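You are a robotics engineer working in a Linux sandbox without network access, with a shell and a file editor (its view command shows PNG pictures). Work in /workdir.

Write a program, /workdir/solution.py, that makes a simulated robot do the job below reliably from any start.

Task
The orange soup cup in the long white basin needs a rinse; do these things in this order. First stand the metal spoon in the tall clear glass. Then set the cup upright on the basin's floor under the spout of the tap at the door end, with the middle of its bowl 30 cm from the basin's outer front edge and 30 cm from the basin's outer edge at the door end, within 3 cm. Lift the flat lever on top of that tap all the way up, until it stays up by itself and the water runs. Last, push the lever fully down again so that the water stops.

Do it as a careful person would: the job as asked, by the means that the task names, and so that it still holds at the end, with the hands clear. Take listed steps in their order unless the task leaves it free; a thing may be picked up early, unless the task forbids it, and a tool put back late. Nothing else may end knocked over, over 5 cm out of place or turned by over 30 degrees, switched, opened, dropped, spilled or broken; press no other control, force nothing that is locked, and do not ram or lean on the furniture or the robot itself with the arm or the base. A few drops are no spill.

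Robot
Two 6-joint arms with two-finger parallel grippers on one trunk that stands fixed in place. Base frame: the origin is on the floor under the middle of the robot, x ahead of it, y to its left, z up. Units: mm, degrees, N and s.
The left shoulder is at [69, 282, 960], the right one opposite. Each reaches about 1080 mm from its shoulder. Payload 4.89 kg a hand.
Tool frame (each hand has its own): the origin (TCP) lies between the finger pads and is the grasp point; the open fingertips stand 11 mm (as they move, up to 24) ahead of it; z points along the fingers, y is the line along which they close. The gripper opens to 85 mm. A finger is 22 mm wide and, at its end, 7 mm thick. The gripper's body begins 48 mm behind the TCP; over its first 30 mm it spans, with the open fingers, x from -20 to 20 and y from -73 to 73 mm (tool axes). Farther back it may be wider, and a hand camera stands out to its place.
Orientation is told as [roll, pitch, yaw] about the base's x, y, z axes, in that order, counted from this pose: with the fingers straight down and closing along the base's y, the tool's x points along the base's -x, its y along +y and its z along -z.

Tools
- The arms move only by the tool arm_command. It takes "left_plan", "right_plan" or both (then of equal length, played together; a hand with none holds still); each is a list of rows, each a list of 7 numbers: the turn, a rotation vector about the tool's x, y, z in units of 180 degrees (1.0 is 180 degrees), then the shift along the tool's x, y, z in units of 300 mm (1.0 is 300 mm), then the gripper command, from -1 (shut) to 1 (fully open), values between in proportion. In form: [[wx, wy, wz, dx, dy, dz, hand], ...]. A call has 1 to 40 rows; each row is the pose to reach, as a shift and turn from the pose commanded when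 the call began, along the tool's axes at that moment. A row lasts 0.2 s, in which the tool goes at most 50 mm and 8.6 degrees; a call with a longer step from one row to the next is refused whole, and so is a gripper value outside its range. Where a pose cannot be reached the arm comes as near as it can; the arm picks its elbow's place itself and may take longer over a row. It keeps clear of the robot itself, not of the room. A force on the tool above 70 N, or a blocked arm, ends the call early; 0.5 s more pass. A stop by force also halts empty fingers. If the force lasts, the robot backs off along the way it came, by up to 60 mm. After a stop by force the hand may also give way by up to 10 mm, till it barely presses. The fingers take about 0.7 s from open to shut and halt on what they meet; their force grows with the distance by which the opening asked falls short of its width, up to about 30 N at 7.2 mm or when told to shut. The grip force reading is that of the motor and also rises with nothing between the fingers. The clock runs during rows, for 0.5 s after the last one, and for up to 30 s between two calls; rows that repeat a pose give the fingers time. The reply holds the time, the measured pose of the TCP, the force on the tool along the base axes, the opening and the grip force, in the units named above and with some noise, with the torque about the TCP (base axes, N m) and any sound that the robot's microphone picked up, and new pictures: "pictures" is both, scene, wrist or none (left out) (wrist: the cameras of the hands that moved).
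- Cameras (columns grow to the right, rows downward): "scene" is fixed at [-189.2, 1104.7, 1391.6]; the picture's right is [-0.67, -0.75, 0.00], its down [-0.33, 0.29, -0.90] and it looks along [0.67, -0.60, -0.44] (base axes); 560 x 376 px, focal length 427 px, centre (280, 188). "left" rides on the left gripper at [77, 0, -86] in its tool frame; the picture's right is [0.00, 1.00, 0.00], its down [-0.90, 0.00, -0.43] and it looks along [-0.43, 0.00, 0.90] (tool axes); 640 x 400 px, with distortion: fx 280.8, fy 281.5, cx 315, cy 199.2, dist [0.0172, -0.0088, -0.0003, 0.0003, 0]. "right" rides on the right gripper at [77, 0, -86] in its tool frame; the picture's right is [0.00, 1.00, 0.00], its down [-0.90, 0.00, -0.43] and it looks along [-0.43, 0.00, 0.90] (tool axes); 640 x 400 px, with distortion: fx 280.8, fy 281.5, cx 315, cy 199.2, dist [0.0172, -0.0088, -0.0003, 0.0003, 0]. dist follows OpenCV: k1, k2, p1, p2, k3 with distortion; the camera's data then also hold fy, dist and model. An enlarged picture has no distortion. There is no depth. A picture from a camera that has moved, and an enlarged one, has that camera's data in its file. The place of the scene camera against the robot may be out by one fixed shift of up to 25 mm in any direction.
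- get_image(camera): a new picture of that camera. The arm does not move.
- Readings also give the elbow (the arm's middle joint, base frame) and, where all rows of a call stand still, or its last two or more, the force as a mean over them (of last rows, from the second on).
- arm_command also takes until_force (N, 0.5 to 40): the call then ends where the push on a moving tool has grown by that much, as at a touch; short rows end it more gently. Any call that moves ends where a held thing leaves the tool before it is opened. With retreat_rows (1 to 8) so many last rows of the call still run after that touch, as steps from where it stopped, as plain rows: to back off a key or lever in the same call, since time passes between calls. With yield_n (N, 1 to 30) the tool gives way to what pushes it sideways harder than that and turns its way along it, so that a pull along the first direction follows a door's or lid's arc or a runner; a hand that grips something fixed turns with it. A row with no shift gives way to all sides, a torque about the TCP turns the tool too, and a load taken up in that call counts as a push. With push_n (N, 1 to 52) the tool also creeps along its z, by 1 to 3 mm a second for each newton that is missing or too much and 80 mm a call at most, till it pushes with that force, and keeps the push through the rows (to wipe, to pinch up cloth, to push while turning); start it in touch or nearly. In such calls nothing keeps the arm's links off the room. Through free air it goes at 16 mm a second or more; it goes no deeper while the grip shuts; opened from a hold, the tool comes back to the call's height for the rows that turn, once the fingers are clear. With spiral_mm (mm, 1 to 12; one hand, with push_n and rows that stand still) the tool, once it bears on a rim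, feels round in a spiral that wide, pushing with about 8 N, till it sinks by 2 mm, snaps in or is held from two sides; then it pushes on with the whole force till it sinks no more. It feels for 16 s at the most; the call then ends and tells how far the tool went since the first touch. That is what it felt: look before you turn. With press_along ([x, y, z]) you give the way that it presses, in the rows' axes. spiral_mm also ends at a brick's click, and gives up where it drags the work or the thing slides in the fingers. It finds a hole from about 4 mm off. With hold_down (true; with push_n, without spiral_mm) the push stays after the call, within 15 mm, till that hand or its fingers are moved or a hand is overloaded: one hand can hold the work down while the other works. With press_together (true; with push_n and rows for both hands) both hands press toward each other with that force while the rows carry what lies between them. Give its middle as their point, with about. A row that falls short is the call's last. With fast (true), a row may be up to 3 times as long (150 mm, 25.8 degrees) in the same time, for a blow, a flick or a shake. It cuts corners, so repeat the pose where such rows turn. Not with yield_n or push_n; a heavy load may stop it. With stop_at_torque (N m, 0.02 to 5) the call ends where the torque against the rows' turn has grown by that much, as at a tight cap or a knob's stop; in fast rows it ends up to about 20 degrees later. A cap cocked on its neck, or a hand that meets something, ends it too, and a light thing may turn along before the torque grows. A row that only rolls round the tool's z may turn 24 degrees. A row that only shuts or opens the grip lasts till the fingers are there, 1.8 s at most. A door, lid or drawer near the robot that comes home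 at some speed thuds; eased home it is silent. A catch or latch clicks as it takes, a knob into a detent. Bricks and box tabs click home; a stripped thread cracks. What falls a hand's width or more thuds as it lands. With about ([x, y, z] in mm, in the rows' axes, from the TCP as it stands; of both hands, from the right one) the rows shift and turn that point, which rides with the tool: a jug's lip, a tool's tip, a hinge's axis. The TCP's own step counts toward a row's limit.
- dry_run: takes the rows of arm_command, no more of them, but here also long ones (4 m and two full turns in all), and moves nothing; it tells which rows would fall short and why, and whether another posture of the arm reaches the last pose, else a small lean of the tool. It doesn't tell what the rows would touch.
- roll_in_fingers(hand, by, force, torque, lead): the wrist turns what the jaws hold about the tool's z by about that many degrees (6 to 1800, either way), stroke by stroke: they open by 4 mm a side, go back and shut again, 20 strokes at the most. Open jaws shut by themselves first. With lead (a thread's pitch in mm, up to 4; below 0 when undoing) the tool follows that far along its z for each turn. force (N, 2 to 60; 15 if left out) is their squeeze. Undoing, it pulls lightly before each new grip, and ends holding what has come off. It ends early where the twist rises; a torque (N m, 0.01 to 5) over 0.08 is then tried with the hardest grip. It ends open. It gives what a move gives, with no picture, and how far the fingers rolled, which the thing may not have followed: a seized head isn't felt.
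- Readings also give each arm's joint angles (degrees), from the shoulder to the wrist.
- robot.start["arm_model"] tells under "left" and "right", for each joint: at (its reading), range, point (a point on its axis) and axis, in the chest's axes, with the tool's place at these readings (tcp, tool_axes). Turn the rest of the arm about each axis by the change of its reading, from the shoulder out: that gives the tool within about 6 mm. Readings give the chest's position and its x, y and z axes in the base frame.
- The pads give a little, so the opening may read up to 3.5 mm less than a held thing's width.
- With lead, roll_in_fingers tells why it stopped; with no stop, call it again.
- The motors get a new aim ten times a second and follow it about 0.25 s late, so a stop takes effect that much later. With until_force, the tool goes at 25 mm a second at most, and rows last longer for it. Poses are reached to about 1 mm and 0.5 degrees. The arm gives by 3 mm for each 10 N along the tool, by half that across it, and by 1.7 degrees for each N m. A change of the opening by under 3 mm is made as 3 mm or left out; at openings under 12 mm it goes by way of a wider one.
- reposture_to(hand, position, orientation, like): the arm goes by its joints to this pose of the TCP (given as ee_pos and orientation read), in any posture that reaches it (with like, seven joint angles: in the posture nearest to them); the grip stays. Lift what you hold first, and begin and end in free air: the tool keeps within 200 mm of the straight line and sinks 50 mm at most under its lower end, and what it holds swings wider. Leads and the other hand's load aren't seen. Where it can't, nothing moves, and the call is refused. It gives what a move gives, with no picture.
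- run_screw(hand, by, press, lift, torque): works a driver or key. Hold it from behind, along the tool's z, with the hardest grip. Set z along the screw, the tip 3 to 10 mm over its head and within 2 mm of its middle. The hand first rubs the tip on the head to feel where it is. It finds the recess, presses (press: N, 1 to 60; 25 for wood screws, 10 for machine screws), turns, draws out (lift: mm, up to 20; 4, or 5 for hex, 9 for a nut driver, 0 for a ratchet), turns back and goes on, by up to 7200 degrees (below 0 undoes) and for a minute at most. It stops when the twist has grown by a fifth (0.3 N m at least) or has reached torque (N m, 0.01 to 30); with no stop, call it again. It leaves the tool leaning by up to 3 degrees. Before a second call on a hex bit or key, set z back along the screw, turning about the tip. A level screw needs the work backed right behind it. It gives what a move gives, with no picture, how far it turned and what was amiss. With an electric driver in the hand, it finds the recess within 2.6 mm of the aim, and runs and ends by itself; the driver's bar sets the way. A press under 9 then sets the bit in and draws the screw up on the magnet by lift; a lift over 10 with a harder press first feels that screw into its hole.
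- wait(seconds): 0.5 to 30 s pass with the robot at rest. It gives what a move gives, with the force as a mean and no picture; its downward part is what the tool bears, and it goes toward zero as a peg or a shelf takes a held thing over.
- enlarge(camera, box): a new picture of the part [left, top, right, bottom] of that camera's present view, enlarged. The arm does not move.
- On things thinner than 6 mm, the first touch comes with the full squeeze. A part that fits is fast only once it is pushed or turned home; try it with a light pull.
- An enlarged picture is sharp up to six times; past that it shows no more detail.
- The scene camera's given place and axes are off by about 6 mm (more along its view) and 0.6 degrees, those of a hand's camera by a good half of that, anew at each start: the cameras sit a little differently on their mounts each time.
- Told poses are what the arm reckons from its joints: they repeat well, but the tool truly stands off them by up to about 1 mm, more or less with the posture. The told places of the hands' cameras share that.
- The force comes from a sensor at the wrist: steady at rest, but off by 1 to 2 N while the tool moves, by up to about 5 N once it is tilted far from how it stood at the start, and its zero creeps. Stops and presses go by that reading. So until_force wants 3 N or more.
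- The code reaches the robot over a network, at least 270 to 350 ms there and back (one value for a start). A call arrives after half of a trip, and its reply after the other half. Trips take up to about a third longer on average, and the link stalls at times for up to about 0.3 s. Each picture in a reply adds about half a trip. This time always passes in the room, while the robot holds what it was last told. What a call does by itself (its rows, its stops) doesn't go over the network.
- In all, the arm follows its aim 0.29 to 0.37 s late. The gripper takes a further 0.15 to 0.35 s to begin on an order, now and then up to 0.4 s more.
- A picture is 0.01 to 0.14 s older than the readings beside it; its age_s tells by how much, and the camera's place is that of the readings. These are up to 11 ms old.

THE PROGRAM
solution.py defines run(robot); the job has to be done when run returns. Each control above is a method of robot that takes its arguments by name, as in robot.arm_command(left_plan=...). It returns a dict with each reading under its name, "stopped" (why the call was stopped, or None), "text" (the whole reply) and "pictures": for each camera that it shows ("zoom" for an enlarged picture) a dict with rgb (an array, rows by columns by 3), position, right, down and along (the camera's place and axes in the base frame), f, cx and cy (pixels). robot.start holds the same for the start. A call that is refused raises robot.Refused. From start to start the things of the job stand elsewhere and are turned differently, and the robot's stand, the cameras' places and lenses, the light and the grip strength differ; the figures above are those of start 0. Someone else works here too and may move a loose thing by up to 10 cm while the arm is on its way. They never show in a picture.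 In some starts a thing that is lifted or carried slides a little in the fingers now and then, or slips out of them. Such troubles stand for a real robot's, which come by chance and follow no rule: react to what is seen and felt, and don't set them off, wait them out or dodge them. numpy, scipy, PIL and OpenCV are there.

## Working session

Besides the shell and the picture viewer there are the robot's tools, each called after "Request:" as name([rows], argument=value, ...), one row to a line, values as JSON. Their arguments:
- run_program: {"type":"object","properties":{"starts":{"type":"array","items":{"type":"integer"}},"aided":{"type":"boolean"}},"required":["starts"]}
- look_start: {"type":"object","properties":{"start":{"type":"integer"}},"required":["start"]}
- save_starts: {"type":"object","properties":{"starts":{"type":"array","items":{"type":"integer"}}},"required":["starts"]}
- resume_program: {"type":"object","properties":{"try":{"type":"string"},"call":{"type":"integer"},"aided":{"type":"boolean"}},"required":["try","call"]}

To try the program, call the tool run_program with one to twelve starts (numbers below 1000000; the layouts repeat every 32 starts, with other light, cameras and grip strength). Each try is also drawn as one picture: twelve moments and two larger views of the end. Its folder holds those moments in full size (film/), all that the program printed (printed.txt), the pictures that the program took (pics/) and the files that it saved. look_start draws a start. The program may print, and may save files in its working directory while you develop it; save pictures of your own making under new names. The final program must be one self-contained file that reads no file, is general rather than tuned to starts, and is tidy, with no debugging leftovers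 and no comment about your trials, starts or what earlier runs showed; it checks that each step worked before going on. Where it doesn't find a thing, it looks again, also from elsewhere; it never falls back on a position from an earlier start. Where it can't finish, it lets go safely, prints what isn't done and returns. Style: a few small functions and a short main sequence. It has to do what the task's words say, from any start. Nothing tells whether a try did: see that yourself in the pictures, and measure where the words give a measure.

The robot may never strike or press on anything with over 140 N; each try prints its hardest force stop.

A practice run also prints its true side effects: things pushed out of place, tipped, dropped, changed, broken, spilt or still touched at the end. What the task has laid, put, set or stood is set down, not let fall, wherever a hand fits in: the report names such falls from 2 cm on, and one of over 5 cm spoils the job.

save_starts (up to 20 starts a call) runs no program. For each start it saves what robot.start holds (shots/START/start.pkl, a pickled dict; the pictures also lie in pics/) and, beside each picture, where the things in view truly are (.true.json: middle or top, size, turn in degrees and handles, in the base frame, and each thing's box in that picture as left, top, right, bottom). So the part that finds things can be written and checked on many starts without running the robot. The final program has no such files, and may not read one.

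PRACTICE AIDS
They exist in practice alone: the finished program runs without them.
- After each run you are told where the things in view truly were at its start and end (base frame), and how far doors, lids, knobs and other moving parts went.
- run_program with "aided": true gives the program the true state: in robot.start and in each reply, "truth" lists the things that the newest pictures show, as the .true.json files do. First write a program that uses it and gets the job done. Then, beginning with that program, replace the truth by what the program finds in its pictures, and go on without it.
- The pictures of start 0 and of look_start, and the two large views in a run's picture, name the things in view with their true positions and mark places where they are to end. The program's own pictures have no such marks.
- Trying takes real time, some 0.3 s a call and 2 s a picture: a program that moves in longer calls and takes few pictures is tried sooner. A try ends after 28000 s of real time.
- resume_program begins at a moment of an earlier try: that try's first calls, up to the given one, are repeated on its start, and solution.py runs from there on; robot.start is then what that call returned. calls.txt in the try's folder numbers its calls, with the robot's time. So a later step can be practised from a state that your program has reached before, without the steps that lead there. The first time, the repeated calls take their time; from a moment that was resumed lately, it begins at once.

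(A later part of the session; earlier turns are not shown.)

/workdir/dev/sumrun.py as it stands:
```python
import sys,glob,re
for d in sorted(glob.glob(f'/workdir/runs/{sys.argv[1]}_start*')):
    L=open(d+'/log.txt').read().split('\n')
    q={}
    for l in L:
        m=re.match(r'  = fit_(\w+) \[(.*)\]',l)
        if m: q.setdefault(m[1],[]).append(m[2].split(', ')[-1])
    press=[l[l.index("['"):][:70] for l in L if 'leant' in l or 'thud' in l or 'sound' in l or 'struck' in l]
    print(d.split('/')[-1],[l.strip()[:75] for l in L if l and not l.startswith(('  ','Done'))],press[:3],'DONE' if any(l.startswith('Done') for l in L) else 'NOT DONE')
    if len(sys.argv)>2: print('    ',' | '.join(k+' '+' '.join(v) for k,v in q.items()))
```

Request:
run_program(starts=[1128,1160,1192], aided=true)

```text
start 1128: the program ran to its end; ended at 190 s after 93 calls; force stops 0; side effects: none; picture: runs/024_start1128/film.png
truly, at the start (base frame, mm): spoon middle [488.0, 1.0, 755.0], turned 71.0 degrees; tall glass middle [635.0, 69.0, 873.0], turned 179.0 degrees; soup cup middle [489.0, 9.0, 736.0], turned -108.0 degrees; trough basin top [410.0, 450.0, 697.0], turned -180.0 degrees; right basin tap lever middle [622.0, 128.0, 976.0], turned to -0.0 degrees (shut 0.0, open 28.0); wet wipes pack middle [623.0, 365.0, 1263.0], turned -90.0 degrees; toothbrush cup middle [622.0, -88.0, 1287.0], turned -172.0 degrees; door handle middle [524.0, -359.0, 1061.0], turned to -0.0 degrees (shut 0.0, open 35.0); cream tin middle [622.0, 45.0, 1237.0], turned 180.0 degrees; cream tin lid middle [622.0, 45.0, 1249.0], turned 180.0 degrees; mild shampoo pump middle [638.0, 364.0, 1019.0], slid to -0.0 (shut 0.0, open 14.0); hand soap pump middle [637.0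, 497.0, 974.0], slid to -0.0 (shut 0.0, open 14.0); right basin tap temperature knob middle [640.0, 135.0, 951.0], turned to -22.0 degrees (shut -50.0, open 50.0); mild shampoo bottle middle [642.0, 362.0, 885.0], turned -88.0 degrees
truly, at the end (base frame, mm): spoon middle [640.0, 64.0, 873.0], turned 50.0 degrees; tall glass middle [638.0, 60.0, 873.0], turned 176.0 degrees; soup cup middle [481.0, 122.0, 734.0], turned -100.0 degrees; trough basin top [410.0, 450.0, 697.0], turned -180.0 degrees; right basin tap lever middle [622.0, 128.0, 976.0], turned to -0.0 degrees (shut 0.0, open 28.0); right basin tap temperature knob middle [640.0, 135.0, 951.0], turned to -22.5 degrees (shut -50.0, open 50.0); cream tin middle [622.0, 45.0, 1237.0], turned 180.0 degrees; cream tin lid middle [622.0, 45.0, 1249.0], turned 180.0 degrees; door handle middle [524.0, -359.0, 1061.0], turned to -0.0 degrees (shut 0.0, open 35.0); mild shampoo pump middle [638.0, 364.0, 1019.0], slid to -0.0 (shut 0.0, open 14.0); toothbrush cup middle [622.0, -88.0, 1287.0], turned -172.0 degrees; toothbrush middle [634.0, -86.0, 1331.0], turned 50.0 degrees; toothbrush middle [644.0, -75.0, 1330.0], turned 9.0 degrees; mild shampoo bottle middle [642.0, 362.0, 885.0], turned -88.0 degrees; wet wipes pack middle [623.0, 365.0, 1263.0], turned -90.0 degrees; bathroom door middle [544.0, -619.0, 1007.0], turned to 85.6 degrees (shut 0.0, open 88.0)
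truly, parts that move: right basin tap lever turns from 0 (shut) to 28 (open) degrees: -0 at the start, -0 to 28 on the way, -0 at the end; door handle turns from 0 (shut) to 35 (open) degrees: -0 at the start, -0 to -0 on the way, -0 at the end; mild shampoo pump slides from 0 (shut) to 14 (open) mm: -0 at the start, -0 to -0 on the way, -0 at the end; hand soap pump slides from 0 (shut) to 14 (open) mm: -0 at the start, -0 to -0 on the way, -0 at the end; right basin tap temperature knob turns from -50 (shut) to 50 (open) degrees: -22 at the start, -22.6 to -22 on the way, -22.5 at the end; bathroom door turns from 0 (shut) to 88 (open) degrees: 85.6 at the start, 85.6 to 85.6 on the way, 85.6 at the end; vanity upper right drawer slides from 0 (shut) to 370 (open) mm: 0 at the start, 0 to 0 on the way, 0 at the end

start 1160: the program ran to its end; ended at 192 s after 93 calls; force stops 0; side effects: none; picture: runs/024_start1160/film.png
truly, at the start (base frame, mm): spoon middle [488.0, 1.0, 755.0], turned 71.0 degrees; tall glass middle [635.0, 69.0, 873.0], turned 179.0 degrees; soup cup middle [489.0, 9.0, 736.0], turned -108.0 degrees; trough basin top [410.0, 450.0, 697.0], turned 180.0 degrees; right basin tap lever middle [622.0, 128.0, 976.0], turned to -0.0 degrees (shut 0.0, open 28.0); wet wipes pack middle [623.0, 365.0, 1263.0], turned -90.0 degrees; toothbrush cup middle [622.0, -88.0, 1287.0], turned -172.0 degrees; mild shampoo pump middle [638.0, 364.0, 1019.0], slid to -0.0 (shut 0.0, open 14.0); door handle middle [524.0, -359.0, 1061.0], turned to -0.0 degrees (shut 0.0, open 35.0); right basin tap temperature knob middle [640.0, 135.0, 951.0], turned to -22.0 degrees (shut -50.0, open 50.0); hand soap pump middle [637.0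, 497.0, 974.0], slid to -0.0 (shut 0.0, open 14.0); mild shampoo bottle middle [642.0, 362.0, 885.0], turned -88.0 degrees; hand soap bottle middle [642.0, 495.0, 862.0], turned -85.0 degrees
truly, at the end (base frame, mm): spoon middle [626.0, 45.0, 872.0], turned 38.0 degrees; tall glass middle [634.0, 59.0, 873.0], turned -179.0 degrees; soup cup middle [479.0, 118.0, 734.0], turned -102.0 degrees; trough basin top [410.0, 450.0, 697.0], turned 180.0 degrees; right basin tap lever middle [622.0, 128.0, 976.0], turned to -0.0 degrees (shut 0.0, open 28.0); right basin tap temperature knob middle [640.0, 135.0, 951.0], turned to -22.0 degrees (shut -50.0, open 50.0); cream tin middle [622.0, 45.0, 1237.0], turned 180.0 degrees; cream tin lid middle [622.0, 45.0, 1249.0], turned 180.0 degrees; door handle middle [524.0, -359.0, 1061.0], turned to -0.0 degrees (shut 0.0, open 35.0); mild shampoo pump middle [638.0, 364.0, 1019.0], slid to -0.0 (shut 0.0, open 14.0); toothbrush cup middle [622.0, -88.0, 1287.0], turned -172.0 degrees; toothbrush middle [634.0, -87.0, 1331.0], turned 50.0 degrees; toothbrush middle [644.0, -76.0, 1330.0], turned 9.0 degrees; mild shampoo bottle middle [642.0, 362.0, 885.0], turned -88.0 degrees; wet wipes pack middle [623.0, 365.0, 1263.0], turned -90.0 degrees; bathroom door middle [543.0, -619.0, 1007.0], turned to 85.6 degrees (shut 0.0, open 88.0)
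truly, parts that move: right basin tap lever turns from 0 (shut) to 28 (open) degrees: -0 at the start, -0 to 28 on the way, -0 at the end; mild shampoo pump slides from 0 (shut) to 14 (open) mm: -0 at the start, -0 to -0 on the way, -0 at the end; door handle turns from 0 (shut) to 35 (open) degrees: -0 at the start, -0 to -0 on the way, -0 at the end; right basin tap temperature knob turns from -50 (shut) to 50 (open) degrees: -22 at the start, -22.2 to -22 on the way, -22 at the end; hand soap pump slides from 0 (shut) to 14 (open) mm: -0 at the start, -0 to -0 on the way, -0 at the end; bathroom door turns from 0 (shut) to 88 (open) degrees: 85.6 at the start, 85.6 to 85.6 on the way, 85.6 at the end; vanity upper right drawer slides from 0 (shut) to 370 (open) mm: 0 at the start, 0 to 0 on the way, 0 at the end

start 1192: the program ran to its end; ended at 272 s after 143 calls; force stops 0; side effects: none; picture: runs/024_start1192/film.png
truly, at the start (base frame, mm): spoon middle [488.0, 1.0, 755.0], turned 71.0 degrees; tall glass middle [635.0, 69.0, 873.0], turned 179.0 degrees; soup cup middle [489.0, 9.0, 736.0], turned -108.0 degrees; trough basin top [410.0, 450.0, 697.0], turned -180.0 degrees; right basin tap lever middle [622.0, 128.0, 976.0], turned to -0.0 degrees (shut 0.0, open 28.0); wet wipes pack middle [623.0, 365.0, 1263.0], turned -90.0 degrees; toothbrush cup middle [622.0, -88.0, 1287.0], turned -172.0 degrees; mild shampoo pump middle [638.0, 364.0, 1019.0], slid to -0.0 (shut 0.0, open 14.0); door handle middle [524.0, -359.0, 1061.0], turned to -0.0 degrees (shut 0.0, open 35.0); right basin tap temperature knob middle [640.0, 135.0, 951.0], turned to -22.0 degrees (shut -50.0, open 50.0); hand soap pump middle [637.0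, 497.0, 974.0], slid to -0.0 (shut 0.0, open 14.0); mild shampoo bottle middle [642.0, 362.0, 885.0], turned -88.0 degrees; hand soap bottle middle [642.0, 495.0, 862.0], turned -85.0 degrees
truly, at the end (base frame, mm): spoon middle [645.0, 56.0, 873.0], turned 36.0 degrees; tall glass middle [638.0, 58.0, 873.0], turned 177.0 degrees; soup cup middle [478.0, 119.0, 734.0], turned -100.0 degrees; trough basin top [410.0, 450.0, 697.0], turned -180.0 degrees; right basin tap lever middle [622.0, 128.0, 976.0], turned to -0.0 degrees (shut 0.0, open 28.0); right basin tap temperature knob middle [640.0, 135.0, 951.0], turned to -22.4 degrees (shut -50.0, open 50.0); cream tin middle [622.0, 45.0, 1237.0], turned 180.0 degrees; cream tin lid middle [622.0, 45.0, 1249.0], turned 180.0 degrees; door handle middle [524.0, -359.0, 1061.0], turned to -0.0 degrees (shut 0.0, open 35.0); mild shampoo pump middle [638.0, 364.0, 1019.0], slid to -0.0 (shut 0.0, open 14.0); toothbrush cup middle [622.0, -88.0, 1287.0], turned -172.0 degrees; mild shampoo bottle middle [642.0, 362.0, 885.0], turned -88.0 degrees; wet wipes pack middle [623.0, 365.0, 1263.0], turned -90.0 degrees; bathroom door middle [544.0, -619.0, 1007.0], turned to 85.6 degrees (shut 0.0, open 88.0); hand soap pump middle [637.0, 497.0, 974.0], slid to -0.0 (shut 0.0, open 14.0)
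truly, parts that move: right basin tap lever turns from 0 (shut) to 28 (open) degrees: -0 at the start, -0 to 28 on the way, -0 at the end; mild shampoo pump slides from 0 (shut) to 14 (open) mm: -0 at the start, -0 to -0 on the way, -0 at the end; door handle turns from 0 (shut) to 35 (open) degrees: -0 at the start, -0 to -0 on the way, -0 at the end; right basin tap temperature knob turns from -50 (shut) to 50 (open) degrees: -22 at the start, -22.4 to -22 on the way, -22.4 at the end; hand soap pump slides from 0 (shut) to 14 (open) mm: -0 at the start, -0 to -0 on the way, -0 at the end; bathroom door turns from 0 (shut) to 88 (open) degrees: 85.6 at the start, 85.6 to 85.6 on the way, 85.6 at the end
```

```bash
cd /workdir && python dev/sumrun.py 024 v | head -80; ls runs | tail -20; ls runs/024_start1192
```

```text
024_start1128 [] [] DONE
     basin 0.57 0.48 | mount 0.59 | glass 0.19 0.4 0.58 0.58 0.18 0.25 0.22 0.35 | cup 0.43 0.43 0.48 0.45 | spoon 0.45 0.69 | held_spoon 0.84 | standing_spoon 0.59 | lever 0.68 | stream 0.6 0.07
024_start1160 [] [] DONE
     basin 0.51 0.43 | mount 0.48 | glass 0.19 0.3 0.45 0.45 0.2 0.22 0.16 0.21 | cup 0.43 0.42 0.4 0.41 | spoon 0.36 0.5 | held_spoon 0.72 | standing_spoon 0.29 | lever 0.66 | stream 0.42 0.0
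024_start1192 ['stand_spoon: stopped in row 7 (left hand): the held thing left the tool; th', 'stand_spoon: stopped in row 5 (left hand): the held thing left the tool; th'] [] DONE
     basin 0.55 0.39 | mount 0.55 | glass 0.21 0.36 0.37 0.36 0.52 0.52 0.22 0.24 0.18 0.25 | cup 0.46 0.47 0.46 0.45 0.43 0.49 | spoon 0.44 0.56 0.41 0.6 0.46 0.63 | held_spoon 0.79 | standing_spoon 0.45 | lever 0.66 | stream 0.49 -0.01
021_start1023
022_start1013
022_start1032
022_start1035
022_start1045
022_start1064
022_start1077
023_start1024
023_start1025
023_start1026
023_start1027
023_start1035
023_start1077
023_start1096
023_start1099
023_start1109
023_start1141
024_start1128
024_start1160
024_start1192
calls.txt
film
film.png
log.txt
pics
printed.txt
rec.pkl
solution.py
```

```bash
cd /workdir && wc -l dev/motion.py dev/vision.py dev/steps.py dev/rec.py && cat dev/steps.py
```

```text
  250 dev/motion.py
  269 dev/vision.py
  377 dev/steps.py
   41 dev/rec.py
  937 total


# Looking

FINGER_VIEWS = [pose_at([130, 200, 950], 0, -10)]
FLOOR_VIEWS = [pose_at([200, 280, 1000], 0, 3), pose_at([200, 100, 1000], 0, 3), pose_at([290, 200, 1000], -90)]
CUP_VIEWS = [pose_at([270, 220, 1000], 0)]
GLASS_VIEWS = [pose_at([290, 50, 1025], 18, 48), pose_at([290, 195, 1025], -10, 48)]
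TAP_VIEWS = [pose_at([300, 260, 1040], 22, 20), pose_at([330, 270, 1050], -180, -22)]
ELSEWHERE = np.array([[0, 0, 0], [-25, 45, 15], [-35, -20, 30]])


def masked(arm, view):
    """The view with the fingers, the spoon in them and the tap blanked out."""
    inner, tip = arm.gap / 2 - 1, np.interp(arm.gap, [0, 50, 85], [25, 23, 13])
    finger = np.vstack([grid([-13, 13], [inner, inner + 15], [-20, tip]), grid([-13, 22], [inner + 16, 65], [-50])])
    shapes = [finger, finger * [1, -1, 1]]
    if arm.spoon:
        shapes += [arm.spoon.end + grid(along, [-half, half]) @ [in_tool(arm.spoon.angle), Y]
                   for along, half in (([0, 130], 5), ([122, 180], 14))]
    for shape in shapes:
        view.hide(view.hand.point + shape @ view.hand.axes.T)
    for box in TAP:
        view.hide(grid(*box.T))
    return view


def search(arm, name, poses, fit, least, mask=True):
    """Look for a thing from these poses, and again from elsewhere if it is not clear."""
    for shift in ELSEWHERE:
        views = []
        for pose in poses:
            arm.go(shifted(pose, shift))
            if arm.opening < 85 and not arm.spoon:
                arm.grip(85)
            views.append(masked(arm, arm.look()) if mask else arm.look())
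        found, quality = fit(views)
        if quality > least:
            return found
    raise Trouble(f"the {name} was not found")


def find_cup(arm):
    cup, handle = search(arm, "cup", CUP_VIEWS, fit_cup_and_handle, 0.25)
    arm.posts.update(cup=(cup, CUP_RADIUS + 1), handle=(handle, 16))
    return cup


def find_glass(arm):
    glass = search(arm, "glass", GLASS_VIEWS, fit_glass, 0.14)
    arm.posts["glass"] = glass, 38
    return glass


def check_glass(arm, view, glass):
    """Make sure that the glass has not been moved. One picture tells that only across its line of sight."""
    views = [masked(arm, view)]
    (_, here), (best, anywhere) = fit_glass(views, glass), fit_glass(views)
    aside = np.cross(heading(bearing(glass - view.place)), best - glass)[2]
    if anywhere > here + 0.15 and abs(aside) > 15:
        raise Trouble("the glass is not where it was")


def find_lever(arm):
    lever = search(arm, "lever", TAP_VIEWS, fit_lever, 0.5, mask=False)
    arm.posts["lever"] = on_lever(lever._replace(lift=LEVER_TRAVEL), 85, 18), 20
    return lever


def water_runs(arm):
    return fit_stream(arm.look(TAP_VIEWS[0]))[1] > 0.23


def find_basin(arm):
    """Clear the right arm away, find the basin's corner and take it as the frame, and true the camera."""
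    for hand, goal in (Arm(arm.robot, "right"), pose_at([400, -330, 1290], 0)), (arm, pose_at([380, 0, 1120], -90)):
        hand.move(Pose(np.minimum(hand.pose.point, [400, FAR, FAR]), hand.pose.axes), goal)
    for shift in ELSEWHERE:
        arm.move(shifted(goal, shift))
        corner, quality = fit_basin(arm.look(), np.r_[80:340:6], np.r_[-320:-20:6], np.r_[-12:13:2])
        if quality > 0.25:
            break
    else:
        raise Trouble("the basin was not found")
    arm.move_frame(*corner)
    arm.mount_error = search(arm, "fingertips", FINGER_VIEWS, lambda views: fit_mount(*views), 0.35, mask=False)
    corner, quality = fit_basin(arm.look(), np.r_[-15:16:3], np.r_[-15:16:3], np.r_[-2:3])
    if quality > 0.25:
        arm.move_frame(*corner)
    return True


# The spoon

def holding(grip, end, direction):
    """The hand's pose that holds a spoon of this end and direction in this grip."""
    axes = turn(direction, grip.roll) @ pose_at(end, bearing(-direction), grip.angle - rise(direction) - 90).axes
    return Pose(end - axes @ grip.end, axes)


def leans(end):
    return end[2] > FLOOR_Z + 25


def spoon_plans(end, direction):
    """Ways to take the spoon, best first, each with its grip: slantwise if it leans, from above if it lies."""
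    for roll in (0, 12, -12, 24, -24, 36, -36):
        grips = [Grip([2.5, 0, 15.5] - 12 * in_tool(45), 45, roll)] if leans(end) else [
            Grip(17 * Z - 8 * in_tool(sign * angle), sign * angle, roll + flip)
            for angle in rise(direction) + [90, 75, 105] for sign, flip in ((1, 0), (-1, 180))]
        for grip in grips:
            pose = holding(grip, end, direction)
            yield [backed(pose, 40), pose, shifted(pose, 90 * Z)], grip


def close_views(arm, way, end, direction):
    """Views of the spoon's handle from both sides of the way to it, and from its start."""
    axes = way[0].axes
    for side in (1, -1):
        places = [end + along * direction - axes @ [30, side * aside, back]
                  for along in (60, 0, -40) for aside in (45, 30, 10) for back in (140, 170)]
        yield masked(arm, arm.look(arm.choose([([Pose(place, axes)],) for place in places], 15)[0][0]))
    yield masked(arm, arm.look(way[0]))


def make_room(arm, cup, end):
    """Carry the cup into the open: clear of a lying spoon, or turned so that a leaning one can be reached."""
    side = bearing(end - cup) % 360
    arm.posts["spoon"] = end, 12
    try:
        if leans(end):
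            carry_cup(arm, cup, OPEN_PLACES[0], 185 - side if 90 < side < 185 else 0)
        else:
            carry_cup(arm, cup, max(OPEN_PLACES, key=lambda place: np.linalg.norm(place - end)))
    finally:
        del arm.posts["spoon"]


def take_spoon(arm):
    """Take the spoon by the end of its handle. One that lies flat is leant in the cup, to be taken anew."""
    cup = find_cup(arm)
    first = search(arm, "spoon", FLOOR_VIEWS, fit_spoon, 0.2)
    arm.grip(30 if leans(first[0]) else 20)
    try:
        views = list(close_views(arm, arm.choose(spoon_plans(*first), 6)[0], *first))
    except Trouble:
        make_room(arm, cup, first[0])
        raise
    spoon, quality = fit_spoon(views)
    if quality < 0.3 or np.linalg.norm(spoon[0] - first[0]) > 30:
        raise Trouble("the spoon is not where it was")
    (before, at, lifted), grip = arm.choose(spoon_plans(*spoon), 6)
    arm.go(before)
    try:
        arm.move(at, step=5, until_force=4)
        if np.linalg.norm(arm.pose.point - at.point) > (8 if leans(spoon[0]) else 16):
            raise Trouble("the fingers met something on the way to the spoon")
        arm.grip(0)
        arm.move(lifted if arm.holds() else arm.pose, step=18)
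        if not arm.holds():
            raise Trouble("the fingers did not keep hold of the spoon")
        arm.spoon = grip
    finally:
        if not arm.spoon:
            arm.grip(20)
            arm.move(backed(arm.pose, 30), step=18)
    if not leans(spoon[0]):
        lean_spoon_in_cup(arm)


def lean_spoon_in_cup(arm):
    cup, _ = arm.posts["cup"]
    grip = arm.spoon._replace(roll=180 * (arm.spoon.angle < 0))
    poses = [holding(grip, cup + 87 * heading(side) + 35 * Z, -heading(side, 37))
             for side in (250, 220, 280, 190, 160, 310, 130, 100)]
    way, = arm.choose([([shifted(pose, 100 * Z), pose],) for pose in poses], 8, ignore=["spoon"])
    arm.go(way[0], step=30)
    arm.move(shifted(way[1], 25 * Z), step=18)
    arm.move(way[1], step=5, until_force=3)
    arm.grip(20)
    arm.move(backed(arm.pose, 30), step=18)


def entry(glass, grip, yaw, bias):
    """Poses that take the spoon into the glass, slanted at first for the shelf above, then the hand out."""
    way = []
    deepest = min(SPOON_LENGTH + grip.end @ in_tool(grip.angle) - 1, 170)
    for depth in np.linspace(-25, deepest, 10):
        slant = np.interp(depth, [0, 40, 90, deepest], [32, 30, 17, 0])
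        toward = np.interp(depth, [0, 120], [min(yaw, 15), yaw])
        ahead = max(depth, 0) * np.tan(np.radians(slant)) / 2 + np.interp(depth, [90, deepest], [-bias, 5])
        tip, axes = pose_at(glass + ahead * heading(toward) - depth * Z, toward, slant + grip.angle)
        way.append(Pose(tip - axes @ (grip.end + SPOON_LENGTH * in_tool(grip.angle)), axes))
    return way + [pose_at(way[-1].point + 35 * Z - 8 * heading(yaw), yaw, grip.angle + 12)]


def bring_spoon(arm, glass):
    """Carry the spoon to the front of the glass, and see how it sits in the fingers."""
    place = np.array([glass[0] - 190, np.clip(glass[1] - 15, 110, 200), GLASS_TOP + 92])
    arm.go(pose_at(place, bearing(glass - place), 65), step=30)
    view = arm.look()
    if not arm.spoon:
        raise Trouble("the spoon slipped out")
    grip, quality = fit_held_spoon(view, arm.spoon)
    if quality < 0.4:
        lean_spoon_in_cup(arm)
        raise Trouble("the spoon does not sit well in the fingers")
    arm.spoon = grip
    check_glass(arm, view, glass)


def lower_spoon(arm, glass):
    """Lower the spoon into the glass and let it go just over the bottom."""
    plans = [(entry(glass - aside * Y, arm.spoon, yaw, bias),)
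             for aside in (0, 6) for yaw in (0, 10, -10, 20, 30, 40, 50, 60) for bias in (0, 8)]
    *way, out = arm.choose(plans, 16, ignore=["spoon", "glass"])[0]
    way.insert(0, shifted(way[0], -70 * heading(bearing(way[0].axes[:, 2]))))
    arm.go(way[0], step=30)
    try:
        for part in way[1:7], way[7:]:
            arm.move(*part, step=14)
            check_glass(arm, arm.look(), glass)
    except Trouble:
        nearest = np.argmin([np.linalg.norm(pose.point - arm.pose.point) for pose in way])
        arm.move(*way[nearest::-1], step=14)
        if arm.spoon:
            raise
    else:
        arm.grip(12)
        arm.move(out, step=12)


def ease_glass_aside(arm, glass):
    """Take the glass by its wall and set it a little farther from the tap, so that the lever can come down."""
    at = pose_at(glass + [-5, -38, 0], 0, 42)
    arm.grip(34)
    arm.go(shifted(at, 45 * Z))
    try:
        if arm.move(at, step=4, until_force=4):
            raise Trouble("the fingers met something on the way to the glass")
        arm.grip(0)
        arm.move(*[shifted(at, [0, -aside, up]) for aside, up in [(3, 0), (5, 4), (11, 4), (11, 0)]], step=1.5)
    finally:
        arm.grip(34)
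        arm.move(shifted(arm.pose, 45 * Z), step=12)


def stand_spoon(arm):
    glass = find_glass(arm)
    if not arm.spoon and np.linalg.norm(glass - LEVER_FOOT) < 44:
        ease_glass_aside(arm, glass)
        return False
    if not arm.spoon:
        take_spoon(arm)
    if not arm.spoon:
        return False
    bring_spoon(arm, glass)
    lower_spoon(arm, glass)
    search(arm, "spoon in the glass", GLASS_VIEWS, lambda views: fit_standing_spoon(views, glass), 0.23)
    return True


# The cup

def cup_plans(cup, goal, spin):
    """Ways to take the cup by its wall and carry it low to a goal, turning it by spin, best first."""
    for side in (180, 195, 165, 210, 150, 225, 135, 240, 120, 270, 90):
        for lean in (25, 15, 35):
            for yaw in (side - 90, side + 90):
                way = [backed(pose_at(middle + (CUP_RADIUS - 2.5) * heading(side + turned), yaw + turned, lean), -2)
                       for middle, turned in zip(np.linspace(cup, goal, 5), np.linspace(0, spin, 5))]
                yield [backed(way[0], 70), way[0], *[shifted(pose, 12 * Z) for pose in way], backed(way[-1], 70)],


def carry_cup(arm, cup, goal, spin=0):
    arm.grip(40)
    (before, at, lifted, *along, _), = arm.choose(cup_plans(cup, goal, spin), 12, ignore=["cup"])
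    again, quality = fit_cup([masked(arm, arm.look(before))])
    if quality < 0.12 or np.linalg.norm(again - cup) > 10:
        raise Trouble("the cup is not where it was")
    try:
        arm.move(backed(at, 35), step=20)
        if arm.move(at, step=5, until_force=6):
            raise Trouble("the fingers met something on the way to the cup")
        arm.grip(0)
        if not arm.holds():
            raise Trouble("the fingers missed the cup")
        arm.move(lifted, step=4)
        arm.move(*along, step=5, until_force=10)
    finally:
        if arm.holds():
            arm.move(shifted(arm.pose, -20 * Z), step=3, until_force=5)
        arm.grip(30)
        arm.move(backed(arm.pose, 70), step=20)
        arm.posts["cup"] = cup + (arm.pose.point - before.point) * [1, 1, 0], CUP_RADIUS + 1
        del arm.posts["handle"]


def place_cup(arm):
    carry_cup(arm, find_cup(arm), GOAL)
    return np.linalg.norm(find_cup(arm) - GOAL) < 14


# The tap

def work_lever(arm, lever, up):
    """Push the lever's end through its whole travel with the shut fingertips. True if it reached its stop."""
    lean, face, sign = (78, 8, 1) if up else (50, 16, -1)
    axes = pose_at(Z, lever.yaw, lean).axes
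    fingertip = axes @ [-11 * sign, 0, 23.5]

    def at(lift, reach=82, off=0):
        return Pose(on_lever(lever._replace(lift=lift), reach, face - sign * off) - fingertip, axes)

    def lift_reached():
        offset = arm.pose.point + fingertip - on_lever(lever, 0, 0)
        return rise(offset) - np.degrees(np.arcsin(face / np.linalg.norm(offset)))

    lift, stop = (0, LEVER_TRAVEL)[::sign]
    arm.grip(0)
    arm.go(at(lift, 130, 10))
    if arm.move(at(lift, 82, 10), step=5, until_force=8):
        arm.move(at(lift, 130, 10), step=15)
        raise Trouble("the fingers met something on the way to the lever")
    try:
        for force in (15, 40):
            arm.move(*map(at, np.linspace(lift, stop + 14 * sign, 9)), step=3, until_force=force)
            lift = lift_reached()
            if (stop - lift) * sign < 1.5:
                break
    finally:
        arm.move(at(lift_reached(), 90, 12), at(lift_reached(), 130, 12), step=20)
    return abs(stop - lift) < 2.5


def open_tap(arm):
    arm.lever = find_lever(arm)._replace(lift=LEVER_TRAVEL)
    return work_lever(arm, arm.lever, up=True) and water_runs(arm)


def shut_tap(arm):
    lever, arm.lever = arm.lever or find_lever(arm), None
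    return work_lever(arm, lever, up=False) and not water_runs(arm)


# The job

def persist(step, arm, tries):
    """Repeat a step until it sees its work done."""
    for _ in range(tries):
        try:
            if step(arm):
                return True
        except (Trouble, arm.robot.Refused) as trouble:
            print(f"{step.__name__}: {trouble}")
    return False


def let_go(arm):
    if arm.spoon:
        lean_spoon_in_cup(arm)
    return True


def run(robot):
    arm = Arm(robot, "left")
    steps = [(find_basin, 1, "find the basin"),
             (stand_spoon, 10, "stand the spoon in the glass"),
             (place_cup, 6, "set the cup under the spout"),
             (open_tap, 4, "lift the lever"),
             (shut_tap, 3, "push the lever down")]
    for done, (step, tries, _) in enumerate(steps):
        if not persist(step, arm, tries):
            persist(shut_tap if step is open_tap else let_go, arm, 2)
            print("Not done:", ", ".join(name for _, _, name in steps[done:]))
            return
    print("Done: the spoon stands in the glass, the cup is rinsed and the tap is shut.")
```

```bash
cd /workdir && cat dev/motion.py; cat dev/rec.py
```

```text
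"""Stand the spoon in the glass, set the cup under the tap, then open and shut the tap.

The left arm does the work with its hand camera. Places are in the basin's frame (mm): the origin lies on
the floor under the outer front corner at the door end, x points to the wall and y along the basin.
"""
from collections import namedtuple
from itertools import permutations

import cv2
import numpy as np
from scipy.spatial.transform import Rotation

X, Y, Z = np.eye(3)
DOWN = np.diag([-1.0, 1.0, -1.0])
FAR = 3000

# The room and the things in it.
RIM_Z, FLOOR_Z = 778, 698
CUP_RADIUS, CUP_TOP = 58.5, 772
GOAL = np.array([300.0, 300.0, CUP_TOP])
OPEN_PLACES = np.array([[190.0, 160.0, CUP_TOP], [200.0, 400.0, CUP_TOP]])
GLASS_TOP = 968
GLASS_SHAPE = [825, 850, 880, 910, 940, 962], [31, 33, 36, 37.8, 37.8, 37]
SPOON_LENGTH = 157
SPOON_SHAPE = [0, 126, 130, 136, 143, 150, 156], [3.7, 1.7, 6, 10, 11.3, 10, 6]
PIVOT_Z, LEVER_TRAVEL = 967, 28
LEVER_FOOT = np.array([447, 275, PIVOT_Z])
TAP = np.array([
    [[292, 286, 880], [380, 324, 922]],       # spout
    [[380, 286, 895], [460, 324, 932]],
    [[437, 282, RIM_Z], [483, 328, 990]],     # body
    [[372, 257, 972], [408, 298, 984]],       # lever
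    [[398, 266, 972], [428, 306, 984]],
    [[418, 274, 967], [450, 320, 984]],
])
FIXTURES = np.vstack([TAP, [
    [[515, -FAR, 0], [FAR, FAR, FAR]],        # wall
    [[370, -FAR, 1208], [FAR, FAR, FAR]],     # shelf
    [[315, -FAR, 0], [FAR, -85, FAR]],        # door
    [[252, -300, 1030], [FAR, -115, 1095]],   # door handle
    [[-FAR, 0, 0], [65, FAR, RIM_Z]],         # basin, front wall
    [[0, 0, 0], [FAR, 55, RIM_Z]],            # basin, end wall
    [[400, 0, 0], [FAR, FAR, RIM_Z]],         # basin, ledge
    [[420, 475, 0], [FAR, FAR, 1040]],        # bottles
]])

# The left arm: its first axis in the base frame, and balls round hand and fingers in tool axes.
SHOULDER = np.array([60.0, 420.0, 960.0])
HAND = np.array([[0, 0, z, 41] for z in (-130, -165, -200, -235, -265)]
                + [[0, y * side, z, r] for side in (-1, 1) for y, z, r in [(54, -66, 19), (18, -82, 28)]]
                + [[84, 0, -103, 21], [55, 0, -118, 12], [-44, 0, -96, 21], [-44, 0, -118, 21]], float)
FINGER = [(4, 8, 10), (7, -10, 12), (22, -30, 14)]

Pose = namedtuple("Pose", "point axes")
Grip = namedtuple("Grip", "end angle roll")
Lever = namedtuple("Lever", "x y yaw lift")


class Trouble(Exception):
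    """A step did not work."""


# Geometry

def unit(v):
    return v / np.maximum(np.linalg.norm(v, axis=-1, keepdims=True), 1e-9)


def heading(yaw, rise=0):
    a, b = np.broadcast_arrays(np.radians(yaw), np.radians(rise))
    return np.stack([np.cos(a) * np.cos(b), np.sin(a) * np.cos(b), np.sin(b)], -1)


def bearing(v):
    return np.degrees(np.arctan2(v[..., 1], v[..., 0]))


def rise(v):
    return np.degrees(np.arcsin(unit(v)[..., 2]))


def turn(axis, degrees):
    return Rotation.from_rotvec(np.radians(degrees) * axis).as_matrix()


def grid(*axes):
    return np.stack(np.meshgrid(*axes, indexing="ij"), -1).reshape(-1, len(axes))


def pose_at(point, yaw, lean=0.0):
    """A pose with the fingers swung from straight down toward the heading yaw."""
    return Pose(np.asarray(point, float), turn(Z, yaw) @ turn(Y, -lean) @ DOWN)


def shifted(pose, shift):
    return Pose(pose.point + shift, pose.axes)


def backed(pose, distance):
    return shifted(pose, -distance * pose.axes[:, 2])


def swing_and_spin(axes):
    """Split tool axes into a tilt and a spin, the spin within the wrist's range."""
    swing = unit(np.cross(-Z, axes[:, 2])) * (90 + rise(axes[:, 2]))
    return np.append(swing, (bearing(-turn(swing, -1) @ axes[:, 0]) + 228) % 360 - 228)


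def path(poses, step):
    """The poses, with others between them at most step apart."""
    rows = [poses[0]]
    for start, goal in zip(poses, poses[1:]):
        a, b = swing_and_spin(start.axes), swing_and_spin(goal.axes)
        turned = np.linalg.norm(b[:3] - a[:3]) + abs(b[3] - a[3])
        count = int(max(np.linalg.norm(goal.point - start.point) / step, turned / min(8, step / 3))) + 1
        for share in np.arange(1, count + 1) / count:
            *swing, spin = a + share * (b - a)
            axes = turn(np.array(swing), 1) @ turn(Z, spin) @ DOWN
            rows.append(Pose(start.point + share * (goal.point - start.point), axes))
    return rows


def ways_out(pose):
    """Lists of poses that lead from a pose toward the free air over the basin."""
    back, up, front = backed(pose, 100), shifted(pose, 40 * Z), shifted(pose, 10 * Z - 100 * X)
    free = [Pose(np.clip(back.point, [150, 130, 1010], [*far, 1060]), pose.axes) for far in ([230, 330], [160, 200])]
    return [[], [back], [up]] + [[first, second] for first in (back, up, front) for second in free]


def distance_to_room(points, posts):
    """How far each point is from the fixtures and from posts, each given as (top, radius)."""
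    outside = np.maximum(FIXTURES[:, 0] - points[..., None, :], points[..., None, :] - FIXTURES[:, 1])
    gaps = np.linalg.norm(np.maximum(outside, 0), axis=-1).min(-1)
    for top, radius in posts:
        beside = np.linalg.norm((points - top)[..., :2], axis=-1) - radius
        gaps = np.minimum(gaps, np.hypot(np.maximum(beside, 0), np.maximum(points[..., 2] - top[2], 0)))
    return gaps


# The arm

class Arm:
    """One arm, with what it holds and the upright things (posts) that it has to keep clear of."""

    def __init__(self, robot, side):
        self.robot, self.side = robot, side
        self.origin, self.frame = np.zeros(3), np.eye(3)
        self.opening, self.spoon, self.lever, self.posts = 85, None, None, {}
        self.read(robot.start)
        place, axes = self.camera(robot.start["pictures"][side])
        self.mount = Pose((place - self.pose.point) @ self.pose.axes, self.pose.axes.T @ axes)
        self.mount_error = np.zeros(3)

    def read(self, reply):
        self.reply = reply
        angles = Rotation.from_euler("xyz", reply[self.side + "_orientation"], degrees=True)
        point = (reply[self.side + "_ee_pos"] - self.origin) @ self.frame
        self.pose = Pose(point, self.frame.T @ angles.as_matrix() @ DOWN)
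        self.gap = reply[self.side + "_finger_gap"]
        if not self.holds():
            self.spoon = None

    def move_frame(self, x, y, yaw):
        self.origin, self.frame = self.origin + self.frame @ [x, y, 0], self.frame @ turn(Z, yaw)
        self.read(self.reply)

    def holds(self):
        return self.opening == 0 and self.gap > 3

    def send(self, poses, **options):
        point, axes = self.pose
        rows = [[*Rotation.from_matrix(axes.T @ pose.axes).as_rotvec() / np.pi,
                 *(pose.point - point) @ axes / 300, self.opening / 42.5 - 1] for pose in poses]
        self.read(self.robot.arm_command(**{self.side + "_plan": np.array(rows).tolist()}, **options))
        return self.reply["stopped"]

    def move(self, *poses, step=45, **options):
        """Go straight through the poses. With until_force, True tells that a touch ended the move."""
        rows = path([self.pose, *poses], step)[1:]
        for part in np.array_split(np.arange(len(rows)), len(rows) // (40 if options else 22) + 1):
            stopped = self.send([rows[i] for i in part], **options)
            if stopped and "as much as was asked" in stopped:
                return True
            point, axes = rows[part[-1]]
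            if stopped or np.linalg.norm(self.pose.point - point) > 9 or abs(self.pose.axes - axes).max() > 0.08:
                raise Trouble(stopped or "the arm fell short of its pose")
        return False

    def go(self, goal, step=45):
        """Go to a pose by the shortest way that keeps clear of the room."""
        room = self.clearance([goal])
        needed = min(15, self.clearance([self.pose]) - 2, room - 2)
        ways = [[self.pose, *out, *back[::-1], goal] for out in ways_out(self.pose) for back in ways_out(goal)]
        for way in sorted(ways, key=lambda way: len(path(way, step))):
            if room > 0 and self.clearance(way) >= needed:
                return self.move(*way[1:], step=step)
        raise Trouble("there is no free way for the hand")

    def grip(self, opening):
        self.opening = opening
        self.send([self.pose])

    def camera(self, picture):
        axes = np.transpose([picture[name] for name in ("right", "down", "along")])
        return (picture["position"] - self.origin) @ self.frame, self.frame.T @ axes

    def look(self, pose=None):
        if pose:
            self.go(pose)
        picture = self.robot.get_image(camera=self.side)["pictures"][self.side]
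        place, axes = self.camera(picture)
        tool_axes = axes @ self.mount.axes.T
        hand = Pose(place - tool_axes @ self.mount.point, tool_axes)
        return View(picture, place + tool_axes @ self.mount_error, axes, hand)

    def hand_balls(self, with_spoon):
        """Balls (x, y, z, radius) in tool axes round the hand as it is now."""
        balls = [HAND] + [[0, side * (max(self.opening, 7) / 2 + y), z, r] for side in (-1, 1) for y, z, r in FINGER]
        if self.spoon and with_spoon:
            balls += [[*self.spoon.end + along * in_tool(self.spoon.angle), 8] for along in range(30, SPOON_LENGTH, 20)]
        return np.vstack(balls)

    def clearance(self, poses, ignore=()):
        """Least distance on a way from hand, wrist and spoon to fixtures and posts, or to the wrist's own limits."""
        points, axes = map(np.array, zip(*path(poses, 25)))
        wrist = points - 242 * axes[:, :, 2]
        reach = (wrist - (SHOULDER - self.origin) @ self.frame)[:, :2]
        aside = heading(bearing(reach) + np.degrees(np.arcsin(134 / np.maximum(np.hypot(*reach.T), 134))) + 90)
        knuckle = wrist + 100 * unit(np.cross(aside, axes[:, :, 2]))
        hand = self.hand_balls("spoon" not in ignore)
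        balls = np.concatenate([points[:, None] + hand[:, :3] @ axes.transpose(0, 2, 1),
                                knuckle[:, None] + np.array([[0], [50], [100], [147]]) * aside[:, None]], 1)
        gaps = distance_to_room(balls, [post for name, post in self.posts.items() if name not in ignore])
        bend = abs((aside * axes[:, :, 2]).sum(1)).max()
        bend_left = np.interp(self.opening, [12, 40, 85], [0.955, 0.91, 0.81]) - bend
        spin_left = 158 - max(abs(swing_and_spin(pose.axes)[3] + 48) for pose in poses)
        return min((gaps - np.append(hand[:, 3], [44] * 4)).min(), 1000 * bend_left, 3 * spin_left)

    def choose(self, plans, enough, ignore=()):
        """Of (way, ...) plans, the first that has enough room, or else the one with the most."""
        best, most = None, 1
        for plan in plans:
            room = self.clearance(plan[0], ignore)
            if room >= enough:
                return plan
            if room > most:
                best, most = plan, room
        if best is None:
            raise Trouble("there is no room for the hand")
        return best

# ---- development recorder
import pickle, contextlib, traceback
class Rec:
    def __init__(s, robot):
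        s._r=robot; s.start=robot.start; s.Refused=robot.Refused; s.pics=[]; s.T={}; s.last=robot.start; s.label=''; s.up(robot.start)
    def up(s,r):
        s.seen={t['name']:t for t in r.get('truth',[])}
        for n,t in s.seen.items():
            if n in ('tall glass','soup cup') and n in s.T and np.linalg.norm(np.subtract(t['centre'],s.T[n]['centre']))>2.5: print('   ## moved',n,s.T[n]['centre'],'->',t['centre'],t['yaw'],t['tilt'])
        if 'spoon' in s.T and 'spoon' in s.seen and np.linalg.norm(np.subtract(s.seen['spoon']['centre'],s.T['spoon']['centre']))>2.5 and s.last['left_finger_gap']>9: print('   ## spoon',{k:v for k,v in s.seen['spoon'].items() if k in('centre','yaw','tilt','foot_top_z')})
        s.T.update(s.seen)
    def __getattr__(s,name):
        def call(**kw):
            r=getattr(s._r,name)(**kw); s.up(r)
            if 'left_ee_pos' in r:
                s.last=r
                print('  .',name[:3],r['t'],r['left_ee_pos'],r['left_orientation'],'F',r['left_wrist_force'],'gap',r['left_finger_gap'],'elb',r['left_elbow'][0],r['right_elbow'][0],(r['stopped'] or '')[:90],[l for l in r['text'].split('\n') if not l.startswith(('left_','right','t:','chest','stopped','pictures','left joints'))] or '')
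            for c,p in r.get('pictures',{}).items():
                q=dict(p); q['png']=cv2.imencode('.png',q.pop('rgb'))[1].tobytes()
                s.pics.append(dict(cam=c,pic=q,label=s.label,truth=dict(s.T),seen=list(s.seen),reading={k:v for k,v in s.last.items() if k.startswith(('left_','right_','t')) and k not in('text','truth')}))
                print('  # pic',len(s.pics)-1,s.label)
            return r
        return call
def _wrap(name):
    f=globals()[name]
    def g(*a,**k):
        import time
        t=time.process_time(); out=f(*a,**k)
        def flat(v): return [x for u in v for x in flat(u)] if isinstance(v,(tuple,list,np.ndarray)) else [None if v is None else round(float(v),2)]
        print('  =',name,flat(out),'cpu',round(time.process_time()-t,1))
        return out
    globals()[name]=g
for _n in [n for n in list(globals()) if n.startswith('fit_') and n!='fit_cup_and_handle']+['work_lever']: _wrap(_n)
_run=run
def run(robot):
    rec=Rec(robot)
    with open('log.txt','w') as f, contextlib.redirect_stdout(f):
        try: _run(rec)
        except Exception: traceback.print_exc(file=f); raise
        finally: pickle.dump(rec.pics,open('rec.pkl','wb'))
```

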